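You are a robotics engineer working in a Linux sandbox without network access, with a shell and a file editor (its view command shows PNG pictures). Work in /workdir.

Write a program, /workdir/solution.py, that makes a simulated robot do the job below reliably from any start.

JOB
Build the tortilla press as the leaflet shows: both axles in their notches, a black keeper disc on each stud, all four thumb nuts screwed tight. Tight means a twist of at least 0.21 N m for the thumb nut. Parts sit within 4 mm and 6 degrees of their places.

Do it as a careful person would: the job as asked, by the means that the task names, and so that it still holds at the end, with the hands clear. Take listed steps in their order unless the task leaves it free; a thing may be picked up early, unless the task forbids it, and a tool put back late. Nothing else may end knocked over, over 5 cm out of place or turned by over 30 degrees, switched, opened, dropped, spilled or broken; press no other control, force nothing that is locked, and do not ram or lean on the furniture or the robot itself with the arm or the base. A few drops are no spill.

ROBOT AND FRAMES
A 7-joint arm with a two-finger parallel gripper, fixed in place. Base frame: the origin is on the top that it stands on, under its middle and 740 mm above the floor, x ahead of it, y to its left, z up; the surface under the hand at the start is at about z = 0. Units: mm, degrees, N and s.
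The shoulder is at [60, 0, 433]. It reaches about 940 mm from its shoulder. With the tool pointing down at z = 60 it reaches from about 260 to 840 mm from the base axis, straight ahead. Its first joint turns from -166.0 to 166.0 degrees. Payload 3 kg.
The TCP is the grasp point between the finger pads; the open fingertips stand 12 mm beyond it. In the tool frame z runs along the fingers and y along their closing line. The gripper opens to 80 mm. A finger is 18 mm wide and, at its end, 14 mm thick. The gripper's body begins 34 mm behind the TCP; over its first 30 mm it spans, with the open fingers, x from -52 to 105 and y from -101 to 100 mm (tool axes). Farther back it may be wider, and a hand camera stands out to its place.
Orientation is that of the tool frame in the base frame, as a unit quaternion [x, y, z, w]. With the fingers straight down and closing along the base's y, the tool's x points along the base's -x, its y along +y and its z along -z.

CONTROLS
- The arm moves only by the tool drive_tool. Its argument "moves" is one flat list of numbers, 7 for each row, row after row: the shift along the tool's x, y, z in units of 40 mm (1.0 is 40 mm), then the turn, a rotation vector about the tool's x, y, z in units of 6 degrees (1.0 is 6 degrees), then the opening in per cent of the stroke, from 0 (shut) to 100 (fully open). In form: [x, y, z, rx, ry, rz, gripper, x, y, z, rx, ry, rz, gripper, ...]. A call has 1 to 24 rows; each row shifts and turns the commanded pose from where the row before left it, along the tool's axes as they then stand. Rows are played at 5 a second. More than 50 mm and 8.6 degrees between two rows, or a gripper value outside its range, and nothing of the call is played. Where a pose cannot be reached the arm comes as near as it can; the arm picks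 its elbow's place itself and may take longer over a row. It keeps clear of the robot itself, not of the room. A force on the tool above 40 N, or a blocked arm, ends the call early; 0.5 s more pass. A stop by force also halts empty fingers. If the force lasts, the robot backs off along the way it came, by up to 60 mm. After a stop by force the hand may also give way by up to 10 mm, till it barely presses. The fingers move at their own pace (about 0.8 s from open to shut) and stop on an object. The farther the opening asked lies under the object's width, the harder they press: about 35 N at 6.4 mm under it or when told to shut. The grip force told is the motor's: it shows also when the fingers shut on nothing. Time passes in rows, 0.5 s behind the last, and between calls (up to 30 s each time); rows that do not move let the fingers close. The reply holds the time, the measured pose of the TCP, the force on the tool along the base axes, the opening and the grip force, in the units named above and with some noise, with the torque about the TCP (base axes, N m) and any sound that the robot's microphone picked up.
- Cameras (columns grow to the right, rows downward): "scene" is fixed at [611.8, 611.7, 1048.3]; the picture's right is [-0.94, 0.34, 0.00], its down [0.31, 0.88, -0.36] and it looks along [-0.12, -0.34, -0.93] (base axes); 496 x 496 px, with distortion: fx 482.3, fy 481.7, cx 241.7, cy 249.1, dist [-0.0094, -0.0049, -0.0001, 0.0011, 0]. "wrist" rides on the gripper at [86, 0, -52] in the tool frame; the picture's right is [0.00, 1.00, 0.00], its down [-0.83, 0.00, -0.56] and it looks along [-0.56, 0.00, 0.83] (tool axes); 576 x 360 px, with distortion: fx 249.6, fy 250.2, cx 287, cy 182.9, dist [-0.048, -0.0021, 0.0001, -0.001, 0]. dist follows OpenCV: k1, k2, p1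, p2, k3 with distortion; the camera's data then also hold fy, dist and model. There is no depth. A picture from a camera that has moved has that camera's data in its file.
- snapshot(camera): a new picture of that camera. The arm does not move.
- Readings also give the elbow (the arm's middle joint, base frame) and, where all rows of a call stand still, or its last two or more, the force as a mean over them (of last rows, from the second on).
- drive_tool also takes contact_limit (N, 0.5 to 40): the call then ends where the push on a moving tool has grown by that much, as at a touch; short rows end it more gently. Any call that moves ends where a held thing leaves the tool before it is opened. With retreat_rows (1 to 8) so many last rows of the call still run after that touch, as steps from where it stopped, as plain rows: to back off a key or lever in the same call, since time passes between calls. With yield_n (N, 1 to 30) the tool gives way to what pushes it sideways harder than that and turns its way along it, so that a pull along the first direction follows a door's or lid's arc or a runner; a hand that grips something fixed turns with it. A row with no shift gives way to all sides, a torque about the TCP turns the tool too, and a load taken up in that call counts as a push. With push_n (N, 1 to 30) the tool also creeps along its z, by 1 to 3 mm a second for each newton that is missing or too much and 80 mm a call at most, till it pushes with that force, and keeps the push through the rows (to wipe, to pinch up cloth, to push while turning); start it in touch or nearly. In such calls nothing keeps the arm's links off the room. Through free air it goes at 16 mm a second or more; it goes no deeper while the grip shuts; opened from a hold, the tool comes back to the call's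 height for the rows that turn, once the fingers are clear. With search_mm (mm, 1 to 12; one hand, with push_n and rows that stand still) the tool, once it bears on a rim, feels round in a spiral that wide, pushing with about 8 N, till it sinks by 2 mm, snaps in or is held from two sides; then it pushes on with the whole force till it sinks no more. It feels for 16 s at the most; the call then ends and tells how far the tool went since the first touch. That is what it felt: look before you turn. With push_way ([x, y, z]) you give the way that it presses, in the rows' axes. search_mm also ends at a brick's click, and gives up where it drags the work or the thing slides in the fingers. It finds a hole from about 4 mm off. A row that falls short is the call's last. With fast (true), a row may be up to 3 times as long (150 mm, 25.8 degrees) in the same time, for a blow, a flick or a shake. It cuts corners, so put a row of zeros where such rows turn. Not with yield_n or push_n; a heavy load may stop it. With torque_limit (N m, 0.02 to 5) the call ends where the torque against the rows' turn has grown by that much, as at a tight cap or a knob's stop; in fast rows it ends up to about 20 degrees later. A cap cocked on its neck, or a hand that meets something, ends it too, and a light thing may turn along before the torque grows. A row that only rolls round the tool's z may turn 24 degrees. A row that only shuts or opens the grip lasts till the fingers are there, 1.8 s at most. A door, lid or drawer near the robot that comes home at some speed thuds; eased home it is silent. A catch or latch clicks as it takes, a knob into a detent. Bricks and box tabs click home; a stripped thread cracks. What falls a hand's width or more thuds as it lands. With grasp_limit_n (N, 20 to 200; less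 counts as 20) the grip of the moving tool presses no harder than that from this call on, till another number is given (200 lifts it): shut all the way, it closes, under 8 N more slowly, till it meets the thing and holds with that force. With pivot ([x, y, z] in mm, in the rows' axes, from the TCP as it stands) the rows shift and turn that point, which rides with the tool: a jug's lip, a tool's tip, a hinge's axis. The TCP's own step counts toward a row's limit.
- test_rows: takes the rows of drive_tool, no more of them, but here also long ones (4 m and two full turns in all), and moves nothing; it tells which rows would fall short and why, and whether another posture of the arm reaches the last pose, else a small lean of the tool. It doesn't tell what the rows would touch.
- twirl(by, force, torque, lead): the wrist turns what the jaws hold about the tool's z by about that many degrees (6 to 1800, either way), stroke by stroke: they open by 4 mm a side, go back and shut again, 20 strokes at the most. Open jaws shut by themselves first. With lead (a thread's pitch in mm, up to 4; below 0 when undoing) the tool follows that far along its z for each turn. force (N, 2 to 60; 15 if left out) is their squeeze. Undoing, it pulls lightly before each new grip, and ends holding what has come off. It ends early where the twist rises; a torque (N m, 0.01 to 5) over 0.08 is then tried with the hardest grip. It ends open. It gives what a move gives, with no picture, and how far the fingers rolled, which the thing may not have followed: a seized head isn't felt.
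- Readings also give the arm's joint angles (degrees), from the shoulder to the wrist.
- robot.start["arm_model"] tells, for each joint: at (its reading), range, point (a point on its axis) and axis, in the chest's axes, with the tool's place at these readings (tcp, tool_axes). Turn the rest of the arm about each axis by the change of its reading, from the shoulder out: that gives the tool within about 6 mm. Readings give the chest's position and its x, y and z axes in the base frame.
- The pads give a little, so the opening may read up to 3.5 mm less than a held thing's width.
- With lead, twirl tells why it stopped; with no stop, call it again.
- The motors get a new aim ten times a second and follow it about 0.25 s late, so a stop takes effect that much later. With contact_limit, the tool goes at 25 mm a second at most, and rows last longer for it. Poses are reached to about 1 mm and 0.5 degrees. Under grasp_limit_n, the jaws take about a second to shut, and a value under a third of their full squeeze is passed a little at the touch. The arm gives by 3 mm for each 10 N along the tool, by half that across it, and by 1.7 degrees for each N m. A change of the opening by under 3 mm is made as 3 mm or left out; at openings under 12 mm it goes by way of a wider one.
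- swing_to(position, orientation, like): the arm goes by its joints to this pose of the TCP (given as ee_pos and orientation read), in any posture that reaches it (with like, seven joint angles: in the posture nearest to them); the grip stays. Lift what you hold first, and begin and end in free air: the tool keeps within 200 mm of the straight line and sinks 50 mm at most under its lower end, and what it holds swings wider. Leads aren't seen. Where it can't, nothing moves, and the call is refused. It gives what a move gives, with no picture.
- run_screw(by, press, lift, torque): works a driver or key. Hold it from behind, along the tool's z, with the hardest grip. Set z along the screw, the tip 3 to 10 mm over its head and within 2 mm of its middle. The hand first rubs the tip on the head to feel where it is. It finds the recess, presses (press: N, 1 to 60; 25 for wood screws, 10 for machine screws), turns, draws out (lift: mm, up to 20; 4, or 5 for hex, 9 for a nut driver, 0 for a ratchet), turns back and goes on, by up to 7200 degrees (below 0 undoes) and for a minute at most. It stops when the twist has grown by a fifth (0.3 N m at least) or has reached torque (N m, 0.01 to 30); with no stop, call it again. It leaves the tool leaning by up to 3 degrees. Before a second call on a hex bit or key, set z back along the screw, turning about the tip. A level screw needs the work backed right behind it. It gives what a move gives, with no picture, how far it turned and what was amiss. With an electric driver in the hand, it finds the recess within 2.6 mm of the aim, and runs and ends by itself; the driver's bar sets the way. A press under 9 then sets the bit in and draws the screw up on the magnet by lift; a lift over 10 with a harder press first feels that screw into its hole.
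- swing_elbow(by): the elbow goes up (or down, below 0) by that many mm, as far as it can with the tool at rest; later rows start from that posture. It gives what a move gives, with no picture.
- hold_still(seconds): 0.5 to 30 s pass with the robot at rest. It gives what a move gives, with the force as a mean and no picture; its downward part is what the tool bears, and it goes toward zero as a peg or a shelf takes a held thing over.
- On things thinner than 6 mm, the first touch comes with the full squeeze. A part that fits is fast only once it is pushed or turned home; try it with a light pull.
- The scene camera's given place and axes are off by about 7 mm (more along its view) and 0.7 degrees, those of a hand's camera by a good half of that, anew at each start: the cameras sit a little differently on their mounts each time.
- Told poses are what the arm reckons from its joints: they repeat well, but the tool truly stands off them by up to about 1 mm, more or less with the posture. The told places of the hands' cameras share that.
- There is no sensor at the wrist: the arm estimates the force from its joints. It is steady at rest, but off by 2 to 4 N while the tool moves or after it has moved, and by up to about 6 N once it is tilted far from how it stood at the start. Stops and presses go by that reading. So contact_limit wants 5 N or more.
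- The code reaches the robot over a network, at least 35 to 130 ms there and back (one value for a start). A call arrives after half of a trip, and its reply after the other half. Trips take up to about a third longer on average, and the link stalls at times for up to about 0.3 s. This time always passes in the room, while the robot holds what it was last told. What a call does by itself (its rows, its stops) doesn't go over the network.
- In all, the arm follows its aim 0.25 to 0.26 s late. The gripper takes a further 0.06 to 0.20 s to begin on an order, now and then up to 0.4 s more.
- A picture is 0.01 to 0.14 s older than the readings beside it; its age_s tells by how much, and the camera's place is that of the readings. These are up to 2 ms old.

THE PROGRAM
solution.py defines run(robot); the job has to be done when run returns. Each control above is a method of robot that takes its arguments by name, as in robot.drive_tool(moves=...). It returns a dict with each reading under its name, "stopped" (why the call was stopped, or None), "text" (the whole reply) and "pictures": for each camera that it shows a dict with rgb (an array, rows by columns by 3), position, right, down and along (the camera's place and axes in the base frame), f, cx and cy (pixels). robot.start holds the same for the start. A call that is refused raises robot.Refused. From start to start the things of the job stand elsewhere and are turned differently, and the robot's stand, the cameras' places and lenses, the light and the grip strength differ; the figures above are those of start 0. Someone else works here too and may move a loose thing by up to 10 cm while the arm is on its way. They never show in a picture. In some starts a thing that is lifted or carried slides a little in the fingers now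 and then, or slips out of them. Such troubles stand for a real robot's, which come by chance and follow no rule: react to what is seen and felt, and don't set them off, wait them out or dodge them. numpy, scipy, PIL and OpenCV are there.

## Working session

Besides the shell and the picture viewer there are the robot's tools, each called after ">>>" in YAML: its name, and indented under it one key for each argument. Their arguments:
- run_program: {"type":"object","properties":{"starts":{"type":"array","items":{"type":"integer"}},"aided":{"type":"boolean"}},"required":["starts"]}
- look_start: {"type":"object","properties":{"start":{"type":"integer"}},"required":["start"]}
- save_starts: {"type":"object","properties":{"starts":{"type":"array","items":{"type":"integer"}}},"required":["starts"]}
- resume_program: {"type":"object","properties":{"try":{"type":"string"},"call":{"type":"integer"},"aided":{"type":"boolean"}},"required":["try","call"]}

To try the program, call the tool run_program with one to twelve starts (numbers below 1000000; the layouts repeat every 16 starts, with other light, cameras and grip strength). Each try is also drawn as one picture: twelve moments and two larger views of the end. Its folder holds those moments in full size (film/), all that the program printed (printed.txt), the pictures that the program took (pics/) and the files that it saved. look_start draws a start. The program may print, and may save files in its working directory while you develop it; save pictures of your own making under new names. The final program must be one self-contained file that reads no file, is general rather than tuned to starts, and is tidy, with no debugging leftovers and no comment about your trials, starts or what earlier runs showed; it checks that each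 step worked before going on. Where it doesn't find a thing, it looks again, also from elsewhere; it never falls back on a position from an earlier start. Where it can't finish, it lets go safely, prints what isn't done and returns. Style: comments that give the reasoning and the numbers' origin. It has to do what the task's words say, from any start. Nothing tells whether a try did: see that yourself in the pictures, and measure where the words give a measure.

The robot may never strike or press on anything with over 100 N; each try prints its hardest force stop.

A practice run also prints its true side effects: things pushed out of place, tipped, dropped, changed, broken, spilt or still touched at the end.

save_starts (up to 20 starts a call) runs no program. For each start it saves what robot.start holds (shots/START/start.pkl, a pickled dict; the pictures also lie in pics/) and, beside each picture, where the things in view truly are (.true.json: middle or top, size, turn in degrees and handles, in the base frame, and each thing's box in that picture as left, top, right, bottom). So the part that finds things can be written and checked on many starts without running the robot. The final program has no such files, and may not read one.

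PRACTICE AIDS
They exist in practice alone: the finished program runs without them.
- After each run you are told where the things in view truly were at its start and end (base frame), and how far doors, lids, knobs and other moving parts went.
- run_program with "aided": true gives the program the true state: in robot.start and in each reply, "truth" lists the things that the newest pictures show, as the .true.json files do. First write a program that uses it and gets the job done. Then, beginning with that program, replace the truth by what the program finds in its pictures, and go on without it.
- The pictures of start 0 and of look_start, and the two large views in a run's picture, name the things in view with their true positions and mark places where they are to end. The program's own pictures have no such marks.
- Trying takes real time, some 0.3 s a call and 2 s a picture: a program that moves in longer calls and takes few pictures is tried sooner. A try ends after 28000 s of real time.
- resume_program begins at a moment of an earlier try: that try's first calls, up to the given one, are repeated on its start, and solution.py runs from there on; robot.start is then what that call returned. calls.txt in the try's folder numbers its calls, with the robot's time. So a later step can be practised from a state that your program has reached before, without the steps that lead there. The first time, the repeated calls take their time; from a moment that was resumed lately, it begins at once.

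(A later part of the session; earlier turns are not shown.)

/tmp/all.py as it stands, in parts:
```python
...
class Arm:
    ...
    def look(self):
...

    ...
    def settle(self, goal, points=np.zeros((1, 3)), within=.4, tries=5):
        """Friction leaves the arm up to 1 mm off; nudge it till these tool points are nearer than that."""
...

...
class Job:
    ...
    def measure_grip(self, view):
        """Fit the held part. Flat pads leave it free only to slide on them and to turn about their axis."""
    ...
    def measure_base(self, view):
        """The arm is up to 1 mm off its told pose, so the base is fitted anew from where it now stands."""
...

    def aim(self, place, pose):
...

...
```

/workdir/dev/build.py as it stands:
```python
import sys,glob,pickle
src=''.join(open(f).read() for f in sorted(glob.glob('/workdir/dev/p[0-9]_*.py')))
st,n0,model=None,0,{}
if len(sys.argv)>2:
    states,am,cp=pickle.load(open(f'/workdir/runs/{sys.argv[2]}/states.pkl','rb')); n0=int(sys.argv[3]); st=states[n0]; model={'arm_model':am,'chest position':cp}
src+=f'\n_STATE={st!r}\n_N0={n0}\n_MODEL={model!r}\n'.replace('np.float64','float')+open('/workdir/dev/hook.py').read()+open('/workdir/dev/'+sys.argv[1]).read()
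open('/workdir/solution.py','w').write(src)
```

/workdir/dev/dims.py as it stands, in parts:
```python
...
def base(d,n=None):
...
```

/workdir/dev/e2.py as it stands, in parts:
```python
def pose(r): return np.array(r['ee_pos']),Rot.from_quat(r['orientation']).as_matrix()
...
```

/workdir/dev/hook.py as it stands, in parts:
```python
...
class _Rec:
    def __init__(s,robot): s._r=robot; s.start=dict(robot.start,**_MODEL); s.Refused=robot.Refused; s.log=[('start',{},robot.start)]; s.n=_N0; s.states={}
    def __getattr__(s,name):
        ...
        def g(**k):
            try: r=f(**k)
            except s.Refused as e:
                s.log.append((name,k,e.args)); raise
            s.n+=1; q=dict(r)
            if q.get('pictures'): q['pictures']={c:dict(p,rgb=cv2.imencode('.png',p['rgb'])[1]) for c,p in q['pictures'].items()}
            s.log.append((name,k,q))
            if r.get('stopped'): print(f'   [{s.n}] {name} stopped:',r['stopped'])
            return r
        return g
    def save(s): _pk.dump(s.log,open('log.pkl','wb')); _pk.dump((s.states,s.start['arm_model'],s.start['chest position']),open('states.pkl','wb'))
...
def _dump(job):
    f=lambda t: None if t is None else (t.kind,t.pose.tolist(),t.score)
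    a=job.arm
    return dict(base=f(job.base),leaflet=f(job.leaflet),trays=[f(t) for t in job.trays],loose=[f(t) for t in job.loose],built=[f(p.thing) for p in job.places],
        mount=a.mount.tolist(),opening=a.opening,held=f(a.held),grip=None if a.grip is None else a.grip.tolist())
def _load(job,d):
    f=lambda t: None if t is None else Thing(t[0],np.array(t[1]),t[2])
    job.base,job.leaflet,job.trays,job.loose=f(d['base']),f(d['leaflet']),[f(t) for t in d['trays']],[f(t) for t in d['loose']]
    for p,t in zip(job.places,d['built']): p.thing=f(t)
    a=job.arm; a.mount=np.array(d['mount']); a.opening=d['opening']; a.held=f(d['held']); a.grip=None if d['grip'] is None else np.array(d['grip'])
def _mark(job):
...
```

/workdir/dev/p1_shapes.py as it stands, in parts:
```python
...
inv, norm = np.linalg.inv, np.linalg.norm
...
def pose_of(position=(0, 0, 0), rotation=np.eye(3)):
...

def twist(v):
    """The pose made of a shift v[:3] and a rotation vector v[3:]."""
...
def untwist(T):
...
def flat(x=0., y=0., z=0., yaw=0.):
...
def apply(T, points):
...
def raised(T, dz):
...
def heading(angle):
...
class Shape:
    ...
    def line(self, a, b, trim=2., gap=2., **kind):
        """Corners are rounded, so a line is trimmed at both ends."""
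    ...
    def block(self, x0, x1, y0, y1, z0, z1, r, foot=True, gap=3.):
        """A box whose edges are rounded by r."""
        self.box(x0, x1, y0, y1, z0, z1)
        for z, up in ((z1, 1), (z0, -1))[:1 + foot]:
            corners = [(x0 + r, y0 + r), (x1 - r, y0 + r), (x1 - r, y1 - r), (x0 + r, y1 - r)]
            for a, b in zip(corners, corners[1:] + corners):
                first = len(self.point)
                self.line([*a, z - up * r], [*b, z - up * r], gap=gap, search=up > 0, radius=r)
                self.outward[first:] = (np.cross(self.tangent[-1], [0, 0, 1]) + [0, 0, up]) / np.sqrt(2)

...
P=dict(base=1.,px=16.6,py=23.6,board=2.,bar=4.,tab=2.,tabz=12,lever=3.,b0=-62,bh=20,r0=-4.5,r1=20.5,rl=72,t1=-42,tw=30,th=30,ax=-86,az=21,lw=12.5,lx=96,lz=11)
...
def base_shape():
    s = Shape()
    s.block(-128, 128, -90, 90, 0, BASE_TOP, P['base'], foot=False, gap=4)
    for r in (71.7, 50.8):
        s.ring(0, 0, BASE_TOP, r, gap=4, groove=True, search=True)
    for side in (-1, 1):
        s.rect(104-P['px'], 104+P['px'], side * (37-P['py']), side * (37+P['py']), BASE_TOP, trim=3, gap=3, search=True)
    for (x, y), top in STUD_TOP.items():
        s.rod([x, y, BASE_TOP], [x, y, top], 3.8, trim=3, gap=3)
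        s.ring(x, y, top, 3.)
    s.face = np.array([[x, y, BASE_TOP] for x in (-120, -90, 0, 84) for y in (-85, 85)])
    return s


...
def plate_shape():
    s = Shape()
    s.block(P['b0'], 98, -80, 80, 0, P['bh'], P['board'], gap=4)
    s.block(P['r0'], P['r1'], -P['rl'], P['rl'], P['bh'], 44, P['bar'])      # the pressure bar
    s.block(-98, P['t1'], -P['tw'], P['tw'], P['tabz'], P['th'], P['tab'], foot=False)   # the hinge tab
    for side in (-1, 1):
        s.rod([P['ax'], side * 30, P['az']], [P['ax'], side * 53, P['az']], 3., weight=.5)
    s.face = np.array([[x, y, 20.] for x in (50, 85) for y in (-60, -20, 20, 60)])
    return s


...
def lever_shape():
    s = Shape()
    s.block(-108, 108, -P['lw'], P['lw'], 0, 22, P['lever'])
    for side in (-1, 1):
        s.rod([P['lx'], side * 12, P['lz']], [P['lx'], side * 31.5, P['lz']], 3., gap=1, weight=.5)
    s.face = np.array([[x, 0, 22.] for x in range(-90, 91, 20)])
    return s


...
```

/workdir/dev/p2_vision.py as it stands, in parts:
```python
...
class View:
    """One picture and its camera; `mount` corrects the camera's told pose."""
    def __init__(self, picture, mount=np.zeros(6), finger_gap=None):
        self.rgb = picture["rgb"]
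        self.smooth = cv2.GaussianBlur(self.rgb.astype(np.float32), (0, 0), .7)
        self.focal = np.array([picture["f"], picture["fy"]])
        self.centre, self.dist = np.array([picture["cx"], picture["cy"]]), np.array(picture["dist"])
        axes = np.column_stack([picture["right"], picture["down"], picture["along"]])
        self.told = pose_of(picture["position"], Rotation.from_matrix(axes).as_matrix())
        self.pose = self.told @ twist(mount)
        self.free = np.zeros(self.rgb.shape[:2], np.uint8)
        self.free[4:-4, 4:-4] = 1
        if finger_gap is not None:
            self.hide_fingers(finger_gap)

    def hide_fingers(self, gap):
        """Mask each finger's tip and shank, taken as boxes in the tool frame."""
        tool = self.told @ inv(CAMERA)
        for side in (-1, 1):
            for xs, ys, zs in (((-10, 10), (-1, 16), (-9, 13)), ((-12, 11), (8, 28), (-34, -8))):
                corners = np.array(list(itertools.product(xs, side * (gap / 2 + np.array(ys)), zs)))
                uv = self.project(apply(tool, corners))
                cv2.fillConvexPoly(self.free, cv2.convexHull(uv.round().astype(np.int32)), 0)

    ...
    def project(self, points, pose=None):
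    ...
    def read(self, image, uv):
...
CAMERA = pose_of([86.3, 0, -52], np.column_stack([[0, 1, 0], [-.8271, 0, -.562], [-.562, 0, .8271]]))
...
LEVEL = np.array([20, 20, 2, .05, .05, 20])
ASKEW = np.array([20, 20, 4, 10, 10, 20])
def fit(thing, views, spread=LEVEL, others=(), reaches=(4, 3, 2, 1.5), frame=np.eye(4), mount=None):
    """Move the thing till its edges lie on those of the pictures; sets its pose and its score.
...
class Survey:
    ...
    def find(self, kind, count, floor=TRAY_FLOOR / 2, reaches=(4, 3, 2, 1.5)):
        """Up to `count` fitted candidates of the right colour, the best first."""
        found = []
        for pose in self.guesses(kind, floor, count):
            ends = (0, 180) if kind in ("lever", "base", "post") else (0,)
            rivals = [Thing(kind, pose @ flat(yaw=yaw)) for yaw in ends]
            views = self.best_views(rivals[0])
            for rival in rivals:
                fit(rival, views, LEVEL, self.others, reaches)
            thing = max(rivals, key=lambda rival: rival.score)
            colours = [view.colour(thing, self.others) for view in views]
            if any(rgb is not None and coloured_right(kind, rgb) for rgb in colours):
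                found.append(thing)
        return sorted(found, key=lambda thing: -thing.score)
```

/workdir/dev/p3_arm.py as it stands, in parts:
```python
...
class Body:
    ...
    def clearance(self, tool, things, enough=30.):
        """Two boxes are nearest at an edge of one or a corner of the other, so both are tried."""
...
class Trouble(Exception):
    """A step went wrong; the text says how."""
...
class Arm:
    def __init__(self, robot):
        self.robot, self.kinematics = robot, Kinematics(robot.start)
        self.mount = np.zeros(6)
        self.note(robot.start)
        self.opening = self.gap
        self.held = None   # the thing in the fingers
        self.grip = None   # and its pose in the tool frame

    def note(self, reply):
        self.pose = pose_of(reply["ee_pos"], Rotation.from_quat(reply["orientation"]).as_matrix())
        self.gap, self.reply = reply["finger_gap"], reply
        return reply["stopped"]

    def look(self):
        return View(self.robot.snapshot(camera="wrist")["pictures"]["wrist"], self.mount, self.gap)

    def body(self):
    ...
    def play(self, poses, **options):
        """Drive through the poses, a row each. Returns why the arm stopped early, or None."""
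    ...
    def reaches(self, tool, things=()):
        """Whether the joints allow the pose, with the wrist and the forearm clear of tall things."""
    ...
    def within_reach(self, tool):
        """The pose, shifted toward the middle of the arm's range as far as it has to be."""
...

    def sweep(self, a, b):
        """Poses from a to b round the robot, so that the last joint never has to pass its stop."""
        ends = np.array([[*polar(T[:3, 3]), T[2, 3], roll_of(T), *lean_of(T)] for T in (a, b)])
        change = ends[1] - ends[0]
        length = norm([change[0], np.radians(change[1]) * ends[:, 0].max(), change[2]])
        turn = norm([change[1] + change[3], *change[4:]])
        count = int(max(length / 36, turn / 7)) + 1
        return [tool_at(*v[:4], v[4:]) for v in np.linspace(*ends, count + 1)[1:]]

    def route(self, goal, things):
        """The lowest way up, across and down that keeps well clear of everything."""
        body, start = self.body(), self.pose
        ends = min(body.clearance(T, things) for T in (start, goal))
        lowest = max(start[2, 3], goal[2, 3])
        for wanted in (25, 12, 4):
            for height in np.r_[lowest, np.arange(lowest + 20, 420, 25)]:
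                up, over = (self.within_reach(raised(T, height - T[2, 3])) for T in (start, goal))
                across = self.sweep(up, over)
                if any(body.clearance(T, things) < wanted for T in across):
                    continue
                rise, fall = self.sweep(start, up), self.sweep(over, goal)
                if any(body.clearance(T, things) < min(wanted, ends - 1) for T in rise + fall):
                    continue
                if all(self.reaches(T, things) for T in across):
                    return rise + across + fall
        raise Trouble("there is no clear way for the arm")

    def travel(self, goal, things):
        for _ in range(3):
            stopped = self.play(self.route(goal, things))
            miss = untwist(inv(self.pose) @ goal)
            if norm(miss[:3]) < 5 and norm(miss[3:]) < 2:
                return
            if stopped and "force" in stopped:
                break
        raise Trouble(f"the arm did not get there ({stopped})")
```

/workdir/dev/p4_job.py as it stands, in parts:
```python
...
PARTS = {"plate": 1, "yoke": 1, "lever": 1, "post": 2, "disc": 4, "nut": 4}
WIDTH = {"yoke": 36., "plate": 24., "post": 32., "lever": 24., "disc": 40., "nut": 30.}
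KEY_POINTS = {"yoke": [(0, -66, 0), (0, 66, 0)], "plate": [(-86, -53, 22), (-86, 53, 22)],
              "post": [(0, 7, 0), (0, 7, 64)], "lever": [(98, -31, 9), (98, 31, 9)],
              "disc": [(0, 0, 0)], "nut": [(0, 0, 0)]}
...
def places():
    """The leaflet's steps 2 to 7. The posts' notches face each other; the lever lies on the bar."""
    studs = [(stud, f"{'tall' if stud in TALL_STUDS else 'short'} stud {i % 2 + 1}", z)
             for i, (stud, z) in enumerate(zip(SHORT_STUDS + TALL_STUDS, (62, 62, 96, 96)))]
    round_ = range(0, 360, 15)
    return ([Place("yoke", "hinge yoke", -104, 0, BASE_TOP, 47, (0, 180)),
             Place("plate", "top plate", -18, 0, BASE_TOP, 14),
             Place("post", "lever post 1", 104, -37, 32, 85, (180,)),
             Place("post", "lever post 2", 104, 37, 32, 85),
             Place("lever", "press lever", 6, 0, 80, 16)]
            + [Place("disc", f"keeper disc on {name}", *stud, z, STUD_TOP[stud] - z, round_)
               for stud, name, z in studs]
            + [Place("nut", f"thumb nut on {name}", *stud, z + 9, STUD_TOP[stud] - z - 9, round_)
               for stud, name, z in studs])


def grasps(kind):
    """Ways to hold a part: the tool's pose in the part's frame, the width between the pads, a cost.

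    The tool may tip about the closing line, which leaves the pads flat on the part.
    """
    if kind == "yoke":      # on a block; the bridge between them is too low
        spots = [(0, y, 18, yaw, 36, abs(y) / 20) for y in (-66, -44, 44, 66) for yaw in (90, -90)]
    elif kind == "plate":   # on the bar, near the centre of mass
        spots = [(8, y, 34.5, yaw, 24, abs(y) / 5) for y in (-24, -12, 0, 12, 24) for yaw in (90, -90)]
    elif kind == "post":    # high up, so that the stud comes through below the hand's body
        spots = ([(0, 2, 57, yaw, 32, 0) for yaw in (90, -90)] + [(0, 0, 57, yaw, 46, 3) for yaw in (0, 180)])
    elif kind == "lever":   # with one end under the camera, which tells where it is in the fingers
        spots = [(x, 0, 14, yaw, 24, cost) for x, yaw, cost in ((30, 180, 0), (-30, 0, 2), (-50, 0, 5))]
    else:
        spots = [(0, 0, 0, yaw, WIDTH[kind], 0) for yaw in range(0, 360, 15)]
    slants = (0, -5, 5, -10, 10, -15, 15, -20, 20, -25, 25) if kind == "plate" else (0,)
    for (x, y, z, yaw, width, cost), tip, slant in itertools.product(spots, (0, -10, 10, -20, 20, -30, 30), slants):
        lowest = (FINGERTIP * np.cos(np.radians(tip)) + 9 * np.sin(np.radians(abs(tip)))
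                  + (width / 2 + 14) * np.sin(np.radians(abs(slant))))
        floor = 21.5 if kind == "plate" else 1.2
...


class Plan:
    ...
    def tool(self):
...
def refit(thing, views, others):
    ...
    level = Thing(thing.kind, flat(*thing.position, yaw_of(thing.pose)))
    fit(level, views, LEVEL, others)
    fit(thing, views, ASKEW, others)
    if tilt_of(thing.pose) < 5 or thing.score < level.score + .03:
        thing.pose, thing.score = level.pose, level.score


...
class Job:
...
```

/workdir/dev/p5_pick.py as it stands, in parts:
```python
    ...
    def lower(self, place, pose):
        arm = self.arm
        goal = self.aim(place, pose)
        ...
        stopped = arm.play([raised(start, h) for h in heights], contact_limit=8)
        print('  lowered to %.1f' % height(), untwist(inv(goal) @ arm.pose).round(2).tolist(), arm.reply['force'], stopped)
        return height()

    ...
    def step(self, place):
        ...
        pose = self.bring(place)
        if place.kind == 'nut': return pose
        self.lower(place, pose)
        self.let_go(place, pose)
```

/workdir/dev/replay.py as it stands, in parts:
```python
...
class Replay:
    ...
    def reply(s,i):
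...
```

View /tmp/a.png

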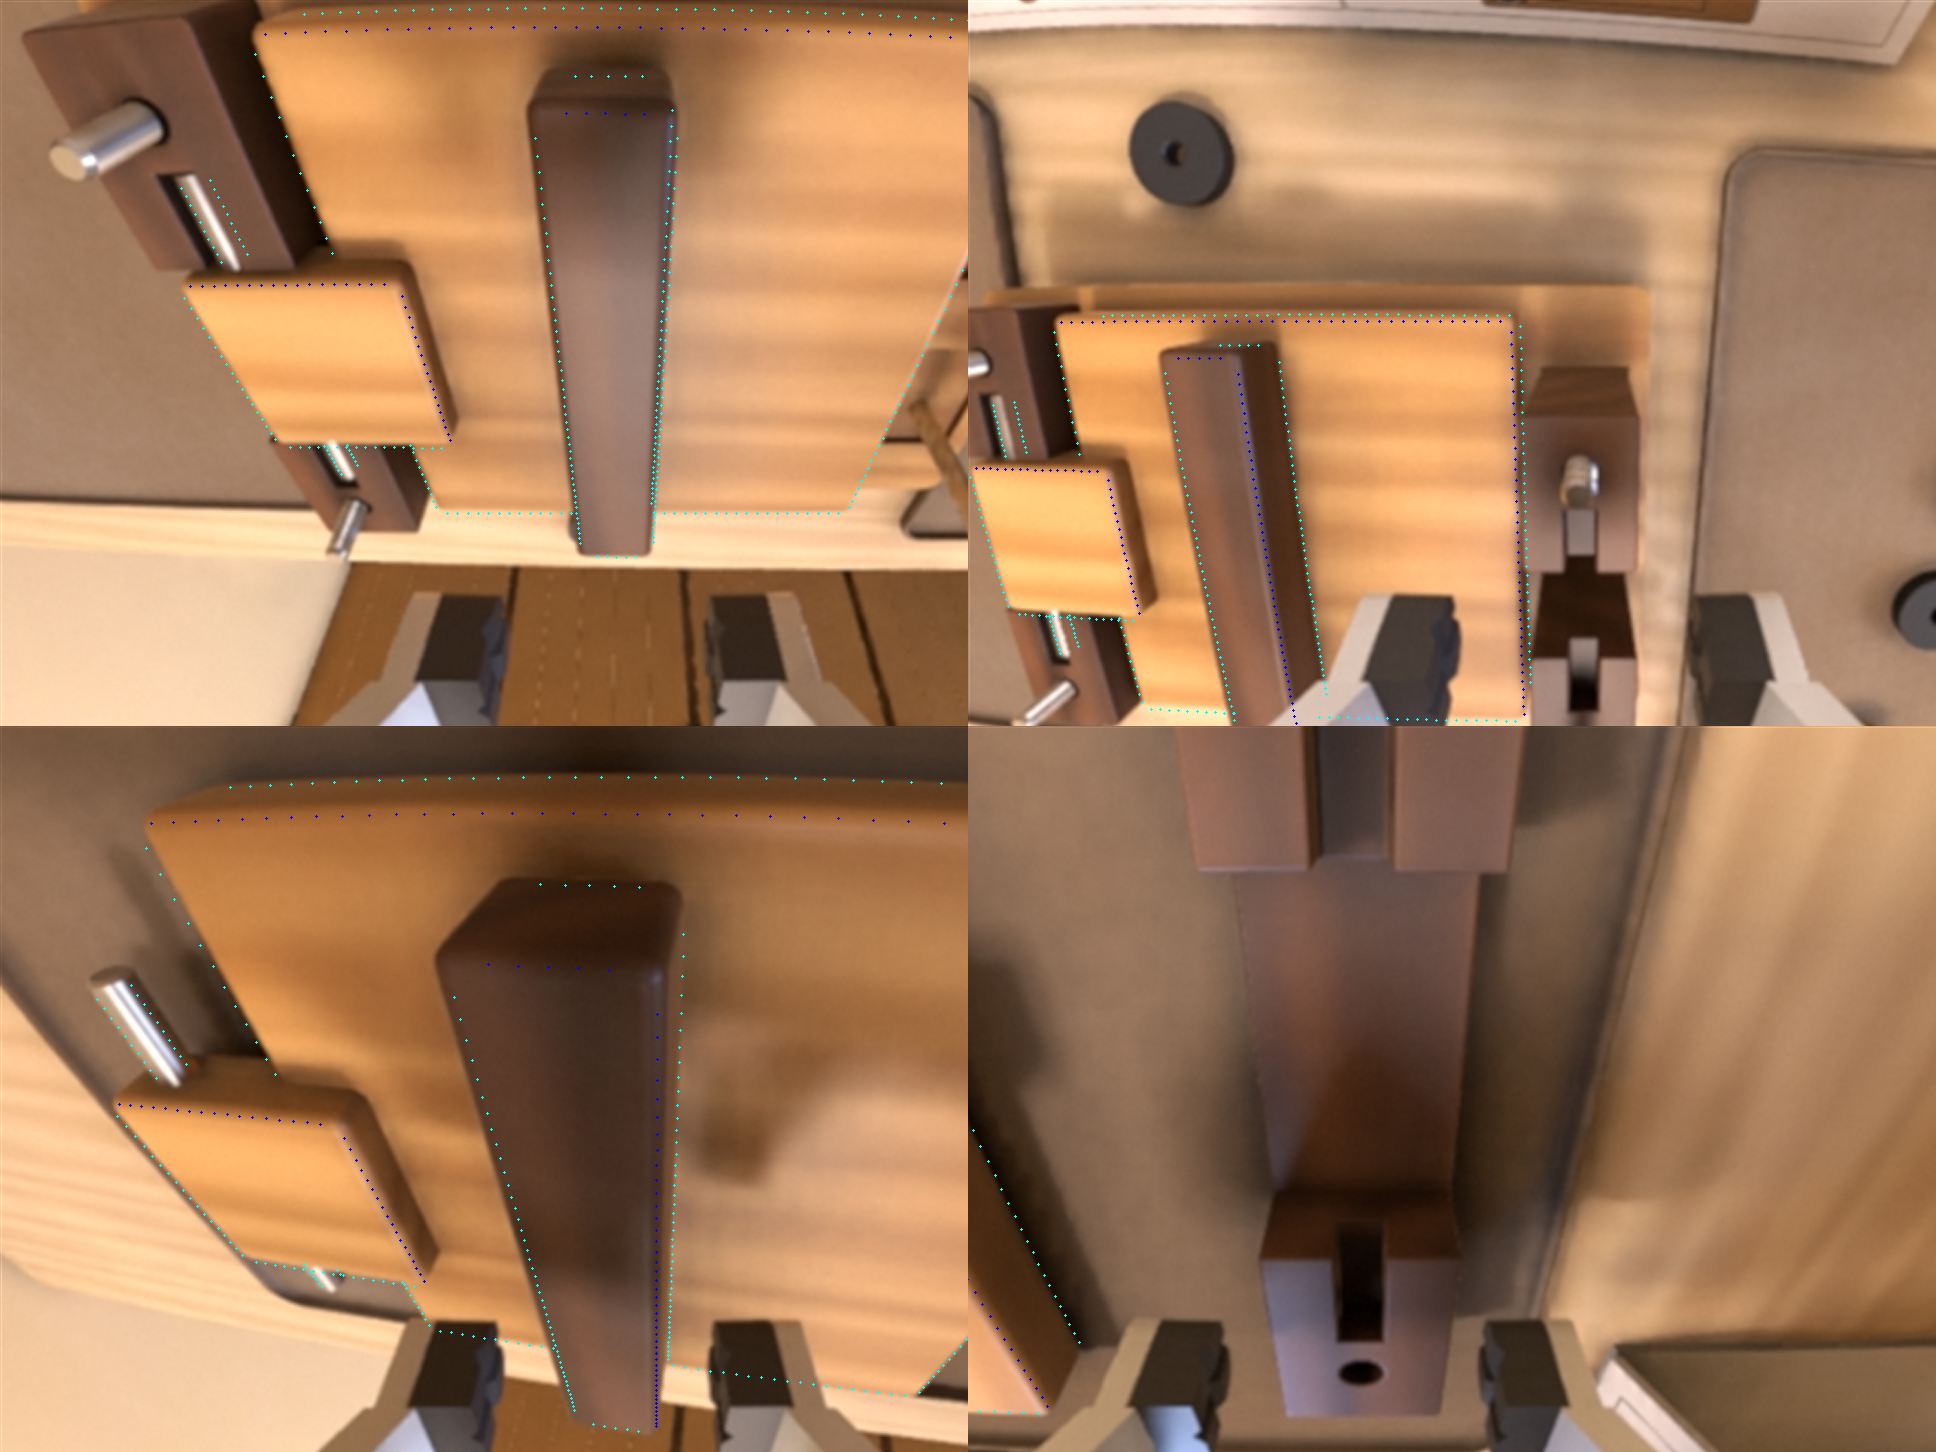

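```bash
cd /workdir/dev; python - <<'E'
import re
s=open('p1_shapes.py').read()
s=re.sub(r"P=dict\(.*\n","",s)
s=s.replace("P['base']","1").replace("104-P['px'], 104+P['px'], side * (37-P['py']), side * (37+P['py'])","87.4, 120.6, side * 13.4, side * 60.6")
s=s.replace("P['b0'], 98, -80, 80, 0, P['bh'], P['board']","-62, 98, -80, 80, 0, 20, 2")
s=s.replace("P['r0'], P['r1'], -P['rl'], P['rl'], P['bh'], 44, P['bar']","-5, 21, -72, 72, 20, 44, 3")
s=s.replace("-98, P['t1'], -P['tw'], P['tw'], P['tabz'], P['th'], P['tab']","-98, -42, -30, 30, 12, 30, 2")
s=s.replace("P['ax']","-86").replace("P['az']","22").replace("-P['lw'], P['lw'], 0, 22, P['lever']","-12.5, 12.5, 0, 22, 3")
s=s.replace("P['lx']","96").replace("P['lz']","10.5").replace("side * 12, 10.5","side * 12.5, 10.5").replace("3., gap=1, weight=.5)","3., gap=1, weight=.4)")
s=s.replace("""                self.line([*a, z - up * r], [*b, z - up * r], gap=gap, search=up > 0, radius=r)
""","""                short = norm(np.subtract(a, b)) < 30   # few points would fix the length too weakly
                self.line([*a, z - up * r], [*b, z - up * r], 1, 1 if short else gap, search=up > 0, radius=r)
""")
assert "P[" not in s
open('p1_shapes.py','w').write(s)

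s=open('p2_vision.py').read()
s=s.replace("""        self.pose = self.told @ twist(mount)
""","""        self.pose = self.told @ twist(mount)
        self.tool = self.told @ inv(CAMERA)   # of use for the wrist camera alone
""")
s=s.replace("        tool = self.told @ inv(CAMERA)\n        for side","        for side").replace("self.project(apply(tool, corners))","self.project(apply(self.tool, corners))")
s=s.replace("""            ends = (0, 180) if kind in ("lever", "base", "post") else (0,)
""","""            ends = (0, 180) if kind in ("lever", "base", "post") else (0,)
""")
open('p2_vision.py','w').write(s)

s=open('p3_arm.py').read()
s=s.replace("""        self.mount = np.zeros(6)
        self.note(robot.start)
""","""        self.mount = np.zeros(6)
        self.biases = [View(robot.start["pictures"]["wrist"]).tool[:3, 3] - robot.start["ee_pos"]]
        self.note(robot.start)
""")
s=s.replace("""pose_of(reply["ee_pos"], Rotation""","""pose_of(reply["ee_pos"] + np.median(self.biases, 0),
                            Rotation""")
s=s.replace("""        return View(self.robot.snapshot(camera="wrist")["pictures"]["wrist"], self.mount, self.gap)
""","""        \"\"\"A wrist picture. Its camera's place tells the tool's pose more finely than the readings do.\"\"\"
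        view = View(self.robot.snapshot(camera="wrist")["pictures"]["wrist"], self.mount, self.gap)
        self.biases.append(view.tool[:3, 3] - self.reply["ee_pos"])
        self.pose = view.tool
        return view
""")
a=s.index("    def route("); b=s.index("    def travel(")
s=s[:a]+'''    def shaft(self, end, height, body, things, wanted):
        """Poses from an end of a way up to the height, with a step aside first if something overhangs."""
        wanted = min(wanted, body.clearance(end, things) - 1)
        asides = [np.zeros(3)] + [d * heading(a) for d in (30, 60, 90) for a in range(0, 360, 45)]
        for aside in asides:
            beside = flat(*aside) @ end
            top = self.within_reach(raised(beside, height - end[2, 3]))
            poses = [end] + (self.sweep(end, beside, 15) if aside.any() else []) + self.sweep(beside, top)
            fine = self.sweep(end, beside, 10) + self.sweep(beside, top, 15)
            if all(body.clearance(T, things) >= wanted for T in fine) and all(self.reaches(T) for T in poses[1:]):
                return poses
        return None

    def route(self, goal, things):
        """The lowest way up, across and down that keeps well clear of everything."""
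        body, lowest = self.body(), max(self.pose[2, 3], goal[2, 3])
        for wanted in (25, 12, 4):
            for height in np.r_[lowest, np.arange(lowest + 20, 420, 25)]:
                rise, fall = (self.shaft(end, height, body, things, wanted) for end in (self.pose, goal))
                if not rise or not fall:
                    break
                across = self.sweep(rise[-1], fall[-1])
                if (all(body.clearance(T, things) >= wanted for T in across)
                        and all(self.reaches(T, things) for T in across)):
                    return rise[1:] + across + fall[-2::-1] + [goal]
        raise Trouble("there is no clear way for the arm")

'''+s[b:]
s=s.replace("def sweep(self, a, b):","def sweep(self, a, b, step=36):").replace("length / 36","length / step")
open('p3_arm.py','w').write(s)

s=open('p4_job.py').read()
s=s.replace('"plate": 24., "post": 32., "lever": 24.','"plate": 26., "post": 32., "lever": 25.')
s=s.replace("34.5, yaw, 24,","34.5, yaw, 26,").replace("14, yaw, 24, cost","14, yaw, 25, cost")
s=s.replace("104, -37, 32, 85","104, -37, 33, 84").replace("104, 37, 32, 85","104, 37, 33, 84").replace('"press lever", 6, 0, 80','"press lever", 8, 0, 80').replace("(62, 62, 96, 96)","(62, 62, 97, 97)")
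s=s.replace("(98, -31, 9), (98, 31, 9)","(96, -31, 11), (96, 31, 11)")
s=s.replace("""    fit(level, views, LEVEL, others)
    fit(thing, views, ASKEW, others)
""","""    fit(level, views, LEVEL, others, (9, 6, 4, 3, 2, 1.5))
    fit(thing, views, ASKEW, others, (9, 6, 4, 3, 2, 1.5))
""")
open('p4_job.py','w').write(s)

s=open('p5_pick.py').read()
s=s.replace("""        print('  lowered to %.1f' % height(), untwist(inv(goal) @ arm.pose).round(2).tolist(), arm.reply['force'], stopped)
""","""        print('  lowered to %.1f' % height(), untwist(inv(goal) @ arm.pose).round(2).tolist(), arm.reply['force'], bool(stopped))
        if place.kind == 'post':
            for k in range(3):
                if height() < 1.: break
                axis = self.base.pose @ pose @ flat(0, 7, 0)
                here = arm.pose
                way = [axis @ flat(x, y, 0, yaw) @ inv(axis) @ here for x, y, yaw in ((0, 0, 0), (0, 0, 1), (0, 0, 2), (0, 0, 1), (0, 0, 0), (0, 0, -1), (0, 0, -2), (0, 0, -1), (0, 0, 0),
                       (1, 0, 0), (1, 1, 0), (0, 1, 0), (-1, 1, 0), (-1, 0, 0), (-1, -1, 0), (0, -1, 0), (1, -1, 0), (0, 0, 0))]
                for part in (way[:9], way[9:]):
                    st = arm.play([raised(T, arm.pose[2, 3] - T[2, 3]) for T in part], push_n=6, push_way=(-arm.pose[2, :3]).tolist())
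                    print('  wiggled to %.1f' % height(), untwist(inv(goal) @ arm.pose).round(2).tolist(), arm.reply['force'], st)
""")
s=s.replace("        if place.kind == 'nut': return pose\n","        _mark(self)\n        if place.kind == 'nut': return pose\n")
open('p5_pick.py','w').write(s)
s=open('hook.py').read()
s=s.replace("mount=a.mount.tolist(),","mount=a.mount.tolist(),bias=np.median(a.biases,0).tolist(),").replace("a=job.arm; a.mount=np.array(d['mount']);","a=job.arm; a.biases=[np.array(d.get('bias',[-.7,0,0]))]*9; a.note(a.reply); a.mount=np.array(d['mount']);")
s=s.replace("r['stopped'])\n","r['stopped'][:90])\n")
s=s.replace("s.start=dict(robot.start,**_MODEL);","s.start=dict(robot.start,**_MODEL); _fill(s,robot);")
s+='''
def _fill(s,robot):
    if _STATE:
        if 'ee_pos' not in s.start: s.start.update(robot.hold_still(seconds=.5))
        if not s.start.get('pictures',{}).get('wrist'): s.start['pictures']=robot.snapshot(camera='wrist')['pictures']
'''
open('hook.py','w').write(s)
E
python build.py e4.py 007_start0 87; sed -n 85,89p ../runs/007_start0/calls.txt
```

```text
85 159.9 s drive_tool
86 161.2 s drive_tool
87 161.3 s snapshot
88 164.5 s drive_tool
89 164.6 s snapshot
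```

>>> resume_program:
  try: "007_start0"
  call: 87
  aided: true

```text
start 0: the program crashed; ended at 378 s after 139 calls; force stops 0; side effects: none; picture: runs/008_start0/film.png
truly, at the start (base frame, mm): press base middle [525.0, 264.0, 59.0], turned -178.0 degrees; hinge yoke middle [825.0, 145.0, 17.0], turned -89.0 degrees; top plate middle [822.0, 305.0, 26.0], turned -179.0 degrees; lever post middle [314.0, 144.0, 36.0], turned -180.0 degrees; lever post middle [312.0, 275.0, 36.0], turned -66.0 degrees; press lever middle [120.0, 278.0, 15.0], turned -90.0 degrees; keeper disc middle [589.0, 125.0, 5.0], turned -22.0 degrees; keeper disc middle [236.0, 254.0, 9.0], turned 7.0 degrees; keeper disc middle [539.0, 431.0, 5.0], turned -152.0 degrees; keeper disc middle [250.0, 318.0, 9.0], turned 180.0 degrees; thumb nut middle [277.0, 397.0, 12.0], turned 47.0 degrees; thumb nut middle [195.0, 344.0, 12.0], turned 160.0 degrees; thumb nut middle [182.0, 462.0, 8.0], turned -38.0 degrees; thumb nut middle [180.0, 281.0, 12.0], turned 180.0 degrees; small parts tray middle [220.0, 276.0, 5.0], turned -180.0 degrees
truly, at the end (base frame, mm): press base middle [525.0, 264.0, 59.0], turned -178.0 degrees; hinge yoke middle [628.0, 267.0, 49.0], turned -178.0 degrees; top plate middle [542.0, 264.0, 58.0], turned -178.0 degrees; lever post middle [422.0, 225.0, 64.0], turned -178.0 degrees; lever post middle [420.0, 298.0, 68.0], turned 2.0 degrees; press lever middle [517.0, 265.0, 92.0], turned -178.0 degrees; keeper disc middle [589.0, 125.0, 5.0], turned -22.0 degrees; keeper disc middle [631.0, 201.0, 67.0], turned -81.0 degrees; keeper disc middle [420.0, 304.0, 104.0], turned 0.0 degrees; keeper disc middle [627.0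, 333.0, 67.0], turned 167.0 degrees; thumb nut middle [277.0, 397.0, 12.0], turned 47.0 degrees; thumb nut middle [195.0, 344.0, 12.0], turned 160.0 degrees; thumb nut middle [182.0, 462.0, 8.0], turned -38.0 degrees; thumb nut middle [180.0, 281.0, 12.0], turned 180.0 degrees; small parts tray middle [220.0, 276.0, 5.0], turned 180.0 degrees; tortilla press leaflet middle [514.0, -19.0, 133.0], turned 179.0 degrees
1.06, -0.26, 0.57, -0.23, 0.47, -0.01] 0.62 0.62
  grip [0.03, 0.13, -0.06, -0.37, 0.03, -0.0] 0.59 0.46
  base [0.2, 0.43, 0.07, -0.0, 0.0, -0.09] 0.64
  over [0.1, -0.27, 0.25, -0.11, -0.46, -0.26]
  grip [-0.17, 0.01, 0.21, -0.04, -0.3, -0.0] 0.55 0.60
[179]   lowered to -1.0 [-1.27, -0.38, 0.97, -0.23, -0.68, -0.42] [-2.8, 3.2, 1.1] False
  placed [0.33, -0.3, 0.08, -1.44, 0.12, 0.0] 0.74
[184] keeper disc on short stud 2
  plan cost 4.2 slant 0 [  0.    0.   13.2   0.    0.  180. ]
  take disc [235.5 254.5   3.3] -0.1 score 0.73 tilt 0.0
  at [ 0.1 -0.3 -0.3 -0.3  0.1  0.3] [0.0, 1.5, -0.1]
  gap 38.7 34.8 [-0.1, 1.6, -0.3] [ 0.1 -0.4 -0.2 -0.3  0.1  0.1]
  lifted 38.7 [-2.6, 0.8, -1.5] [-0.17, -0.45, -0.13]
  grip [-1.29, -0.19, 0.67, -0.04, -0.07, 0.0] 0.65 0.65
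  grip [-0.21, 0.09, 0.06, -0.16, -0.32, -0.01] 0.62 0.61
  base [0.07, 0.08, 0.25, -0.0, -0.0, 0.35] 0.30
  over [-0.13, -0.17, 0.18, 0.27, -0.2, -0.26]
  grip [0.17, 0.03, -0.14, 0.2, 0.63, -0.0] 0.55 0.55
[199]   lowered to -0.7 [-1.16, -0.19, 0.75, 0.39, 0.35, -0.26] [-0.6, 3.3, 5.1] False
  placed [0.34, 0.37, 0.31, -0.02, -1.04, 0.0] 0.58
[204] keeper disc on tall stud 1
  plan cost 2.4 slant 0 [  0.    0.   13.2   0.    0.  -60. ]
  take disc [538.1 431.5  -0.2] 0.0 score 0.59 tilt 0.0
  at [-0.3 -0.7 -0.3 -0.1  0.5 -0.4] [0.2, 0.0, -1.1]
  gap 39.1 34.7 [0.1, -0.2, -1.0] [-0.3 -0.7 -0.4 -0.1  0.5 -0.4]
  lifted 39.1 [-0.4, -0.2, -1.1] [0.02, -0.15, -0.13]
  grip [-3.61, 0.11, 1.63, 0.66, -2.21, 0.02] 0.45 0.49
  grip [0.56, -0.13, -1.09, -0.54, 2.72, 0.01] 0.60 0.60
  base [-0.09, 0.01, -0.28, 0.0, 0.01, 0.22] 0.56
  over [-0.32, 0.24, 0.47, 0.09, 0.18, -0.17]
  grip [0.39, -0.1, -0.33, -0.19, 0.27, 0.02] 0.60 0.61
[221]    [222] drive_tool stopped: stopped in row 20: the force on the tool changed by as much as was asked; the commanded po
  lowered to 2.2 [-0.42, -0.58, -2.16, -0.02, 0.52, -0.15] [-1.8, -0.1, -0.8] True
  placed [-0.7, 0.51, 2.28, 0.6, 0.3, -0.0] 0.71
[226] keeper disc on tall stud 2
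Traceback (most recent call last):
  File "solution.py", line 1254, in run
    _mark(job); job.step(place)
                ~~~~~~~~^^^^^^^
  File "solution.py", line 1194, in step
    plan = min(plans, key=lambda plan: plan.cost)
ValueError: min() iterable argument is empty
```

```bash
cd /workdir; cat runs/008_start0/printed.txt | cut -c1-150 | head -52
```

```text
[87] lever post 1
  plan cost 2.5 slant 0 [ 0.  2. 57.  0.  0. 90.]
  take post [311.7 275.1   3.4] -66.0 score 0.79 tilt 0.0
  at [-0.4  0.4  0.8  0.4 -0.3 -0.4] [-1.0, -0.3, -1.6]
  gap 31.9 35.1 [-0.9, -0.2, -1.5] [-0.4  0.4  0.7  0.4 -0.3 -0.4]
  lifted 31.9 [-0.5, 0.1, -0.9] [-0.09, -0.17, -0.11]
  grip [-0.01, 0.0, -0.34, -0.79, -0.42, -0.82] 0.79 0.79
  grip [0.51, -0.07, -0.34, -0.13, -0.62, 0.07] 0.76 0.76
  base [-0.0, -0.11, -0.59, -0.01, -0.02, -0.13] 0.79
  over [-0.28, 0.07, 0.01, 0.02, 0.33, -0.29]
  grip [-0.08, 0.03, 0.03, 0.0, 0.0, -0.05] 0.73 0.73
[101]    [103] drive_tool stopped: stopped in row 15: the force on the tool changed by as much as was asked; the commanded po
  lowered to 3.2 [0.7, -0.94, -3.14, -0.38, -0.24, -0.5] [-2.6, -0.7, 0.8] True
  wiggled to 3.0 [0.69, -0.53, -2.94, 0.03, -0.15, -0.17] [-5.2, 0.7, 4.6] None
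  wiggled to 3.0 [1.0, -1.03, -2.93, -0.29, -0.32, -0.82] [-8.4, -0.2, 7.2] None
  wiggled to 3.0 [0.6, -1.04, -2.94, -0.3, 0.0, -0.66] [-10.3, -0.2, 5.8] None
  wiggled to 3.0 [1.1, -1.03, -2.93, -0.45, -0.32, -0.98] [-10.7, 0.2, 6.4] None
  wiggled to 2.9 [0.9, -1.03, -2.83, -0.46, -0.32, -0.66] [-9.7, 1.0, 6.5] None
  wiggled to 2.9 [1.1, -0.93, -2.83, -0.21, -0.24, -1.39] [-6.7, 0.6, 6.3] None
  placed [0.91, -0.68, 2.43, -0.23, -1.23, 0.64] 0.65
[113] lever post 2
  plan cost 7.5 slant 0 [  0.    2.   57.   15.7  15.7 -89. ]
  take post [313.8 144.5   3.3] 179.9 score 0.79 tilt 0.0
  at [-0.4  0.3  0.4  0.1 -0.  -0. ] [-0.1, 0.9, -1.1]
  gap 31.9 35.1 [-0.3, 0.7, -0.8] [-0.5  0.3  0.2 -0.1  0.3  0. ]
  lifted 31.9 [-0.4, 1.0, -2.1] [-0.14, -0.03, -0.09]
  grip [-0.0, -0.04, -0.54, -0.27, 0.34, 0.06] 0.82 0.82
  grip [0.28, 0.01, -0.09, 0.0, -0.25, 0.02] 0.79 0.80
  base [-0.17, -0.26, 0.11, -0.01, -0.0, 0.0] 0.76
  over [0.17, 0.37, -0.11, -0.06, -0.01, -0.07]
  grip [-0.08, -0.06, 0.03, -0.03, 0.01, 0.31] 0.75 0.75
[131]    [133] drive_tool stopped: stopped in row 18: the force on the tool changed by as much as was asked; the commanded po
  lowered to 1.8 [1.08, -0.48, -1.52, -0.09, -0.0, 0.24] [0.4, 1.7, -3.3] True
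  wiggled to -1.6 [-0.27, -0.68, 1.6, -0.05, -0.25, 0.49] [0.2, -1.5, 6.3] None
  wiggled to -1.6 [-0.55, -0.69, 1.5, -0.06, -0.0, 0.08] [0.3, -0.4, 6.0] None
  placed [0.21, -0.0, 1.88, -0.48, -0.94, 0.81] 0.65
[139] press lever
  plan cost 7.4 slant 0 [-50.   0.  14.   0.   0.   0.]
  take lever [119.4 277.7   2.9] -90.1 score 0.88 tilt 0.0
  at [-0.2 -0.1 -0.6 -0.2 -0.   0.2] [-1.0, 1.4, -2.7]
  gap 24.8 35.1 [-2.7, 0.0, -1.1] [-0.3 -0.3 -0.6 -0.2 -0.  -0.2]
  lifted 24.8 [-0.7, 1.0, -3.1] [-0.03, -0.1, -0.11]
  grip [-0.4, -0.38, 0.52, 0.1, 0.52, 0.38] 0.77 0.77
  grip [0.16, 0.48, -0.14, 0.03, 0.34, -0.47] 0.83 0.83
  base [-0.16, 0.04, -0.02, -0.0, -0.01, -0.15] 0.76
  over [-0.01, 0.18, -0.91, 0.08, 0.02, -0.01]
  grip [-0.05, 0.05, -0.14, -0.12, -0.21, -0.04] 0.82 0.82
[159]   lowered to -1.7 [-0.41, -0.18, 1.75, -0.04, -0.53, -0.28] [-1.7, 0.6, 2.4] False
  placed [0.6, 0.13, -0.08, 1.06, -1.88, 0.16] 0.89
[164] keeper disc on short stud 1
  plan cost 4.1 slant 0 [  0.    0.   13.2   0.    0.  105. ]
  take disc [249.8 318.5   3.8] 0.2 score 0.67 tilt 0.0
```

View /workdir/runs/008_start0/film.png

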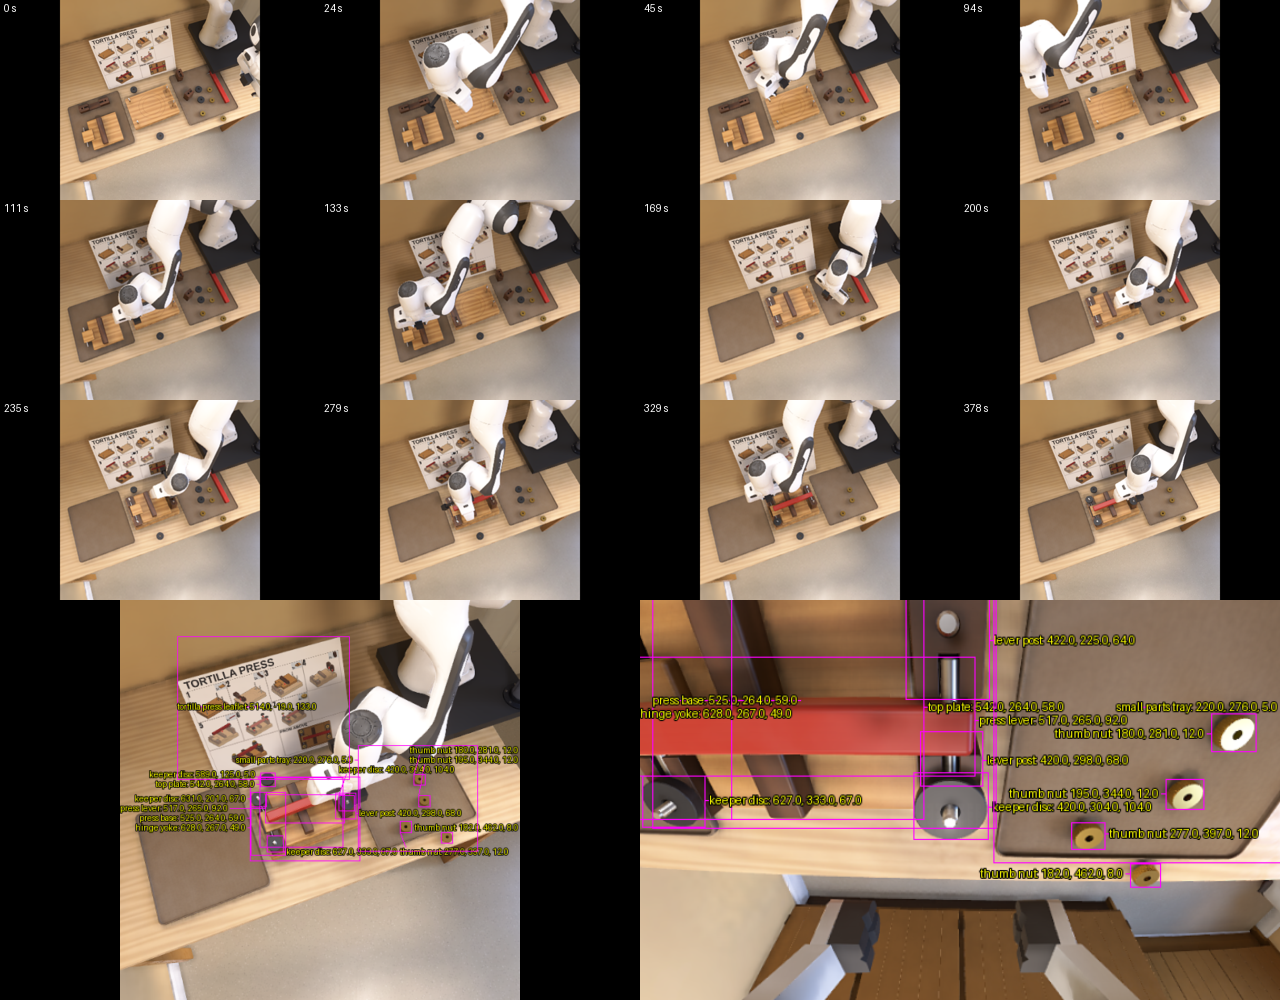

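```bash
cd /workdir/dev; sed -i 's/104, -37, 33, 84/104, -37, 32, 85/; s/104, 37, 33, 84/104, 37, 32, 85/; s/(62, 62, 97, 97)/(62, 62, 96, 96)/' p4_job.py
cat > e5.py <<'E'
def run(robot):
    rec=_Rec(robot); rec.quiet=True
    try:
        job=Job(rec); _load(job,_STATE); arm=job.arm; place=job.places[2]; pose=place.poses[0]
        goal=job.aim(place,pose); axis=job.base.pose@pose@flat(0,7,0)
        h=lambda: arm.pose[2,3]-goal[2,3]
        arm.line(raised(goal,8),2,1,contact_limit=10); print('h',h())
        off=lambda x,y,yaw,z: axis@flat(x,y,z,yaw)@inv(axis)
        res={}
        for name in ('none','search','circle3','circle6','depth'):
            out=[]
            for e in ((1.2,0,0),(-1.2,0,0),(0,1.2,0),(0,-1.2,0),(0,0,2.),(0.8,-.8,-2.)):
                T=off(*e,7)@goal
                arm.line(T,3,1); arm.settle(T,within=.5,tries=2)
                arm.play([raised(arm.pose,-k) for k in np.arange(.7,8,.7)],contact_limit=6); h0=h(); t0=arm.reply['t']
                if h0>1.5 and name!='none':
                    here=arm.pose; down=(-arm.pose[2,:3]).tolist()
                    if name=='search': arm.play([here]*2,push_n=8,search_mm=2)
                    else:
                        a=np.linspace(0,1,24)[1:]
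                        way=[off(2*np.sin(np.pi*t)**.3*np.cos(4*np.pi*t),2*np.sin(np.pi*t)**.3*np.sin(4*np.pi*t),2.5*np.sin(6*np.pi*t),-(min(1,4*t)*3 if name=='depth' else 0))@here for t in a-1e-9]
                        if name=='depth': arm.play(way)
                        else: arm.play(way,push_n=int(name[-1]))
                out.append(f'{h0:.1f}>{h():.1f}({arm.reply["t"]-t0:.0f}s,{norm(arm.reply["force"][:2]):.0f}N)')
                arm.play([raised(arm.pose,7-h())])
            print(name,' '.join(out))
        v=arm.look(); job.measure_grip(v); job.measure_base(v)
    finally: rec.save()
E
sed -i "s/if r.get('stopped'): print/if r.get('stopped') and not s.__dict__.get('quiet'): print/" hook.py
python build.py e5.py 008_start0 101; grep -n -A1 -B1 '^101 ' ../runs/008_start0/calls.txt; head -3 ../runs/008_start0/calls.txt
```

```text
100-100 179.1 s drive_tool
101:101 179.1 s snapshot
102-102 184.5 s drive_tool
1 0.9 s drive_tool
2 1.7 s drive_tool
3 1.8 s snapshot
```

>>> resume_program:
  try: "008_start0"
  call: 101
  aided: true

```text
start 0: the program ran to its end; ended at 506 s after 163 calls; force stops 0; side effects: tp post1 is still touched; picture: runs/009_start0/film.png
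truly, at the start (base frame, mm): press base middle [525.0, 264.0, 59.0], turned -178.0 degrees; hinge yoke middle [825.0, 145.0, 17.0], turned -89.0 degrees; top plate middle [822.0, 305.0, 26.0], turned -179.0 degrees; lever post middle [314.0, 144.0, 36.0], turned -180.0 degrees; lever post middle [312.0, 275.0, 36.0], turned -66.0 degrees; press lever middle [120.0, 278.0, 15.0], turned -90.0 degrees; keeper disc middle [589.0, 125.0, 5.0], turned -22.0 degrees; keeper disc middle [236.0, 254.0, 9.0], turned 7.0 degrees; keeper disc middle [539.0, 431.0, 5.0], turned -152.0 degrees; keeper disc middle [250.0, 318.0, 9.0], turned 180.0 degrees; thumb nut middle [277.0, 397.0, 12.0], turned 47.0 degrees; thumb nut middle [195.0, 344.0, 12.0], turned 160.0 degrees; thumb nut middle [182.0, 462.0, 8.0], turned -38.0 degrees; thumb nut middle [180.0, 281.0, 12.0], turned 180.0 degrees; small parts tray middle [220.0, 276.0, 5.0], turned -180.0 degrees
truly, at the end (base frame, mm): press base middle [525.0, 265.0, 59.0], turned -179.0 degrees; hinge yoke middle [628.0, 267.0, 49.0], turned -179.0 degrees; top plate middle [541.0, 265.0, 58.0], turned -179.0 degrees; lever post middle [420.0, 299.0, 68.0], turned 0.0 degrees; press lever middle [120.0, 278.0, 15.0], turned -90.0 degrees; keeper disc middle [589.0, 125.0, 5.0], turned -22.0 degrees; keeper disc middle [236.0, 254.0, 9.0], turned 7.0 degrees; keeper disc middle [539.0, 431.0, 5.0], turned -152.0 degrees; keeper disc middle [250.0, 318.0, 9.0], turned 180.0 degrees; thumb nut middle [277.0, 397.0, 12.0], turned 47.0 degrees; thumb nut middle [195.0, 344.0, 12.0], turned 160.0 degrees; thumb nut middle [182.0, 462.0, 8.0], turned -38.0 degrees; thumb nut middle [180.0, 281.0, 12.0], turned 180.0 degrees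; small parts tray middle [220.0, 276.0, 5.0], turned 180.0 degrees; tortilla press leaflet middle [514.0, -19.0, 133.0], turned 179.0 degrees; large parts tray middle [823.0, 260.0, 5.0], turned -179.0 degrees
h 8.057673293727007
none 4.1>4.1(0s,4N) 0.4>0.4(0s,4N) 0.6>0.6(0s,8N) 3.9>3.9(0s,4N) 3.7>3.7(0s,2N) 3.9>3.9(0s,3N)
search 3.7>3.4(6s,2N) 4.1>-0.2(10s,2N) 4.1>-0.0(10s,1N) 3.7>3.5(17s,8N) 6.6>-0.2(12s,2N) 5.3>-0.4(17s,5N)
circle3 3.9>-0.1(5s,2N) 3.5>0.7(5s,1N) 3.7>3.6(5s,4N) 3.7>0.1(5s,3N) 3.9>-0.2(5s,3N) 3.6>3.3(5s,9N)
circle6 6.8>-0.4(5s,3N) -0.2>-0.2(0s,3N) 3.4>3.4(5s,4N) 3.6>3.3(5s,4N) 3.2>-0.9(5s,3N) 3.2>3.1(5s,7N)
depth 6.2>2.9(5s,0N) 3.4>0.9(5s,4N) 3.2>3.1(5s,8N) 3.5>0.4(5s,5N) 3.2>-0.0(5s,0N) 3.0>2.8(5s,6N)
  grip [-0.11, -0.14, -0.55, 0.11, -0.02, 0.23] 0.64 0.64
  base [-0.3, 0.25, 0.48, 0.0, 0.01, -0.26] 0.53
```

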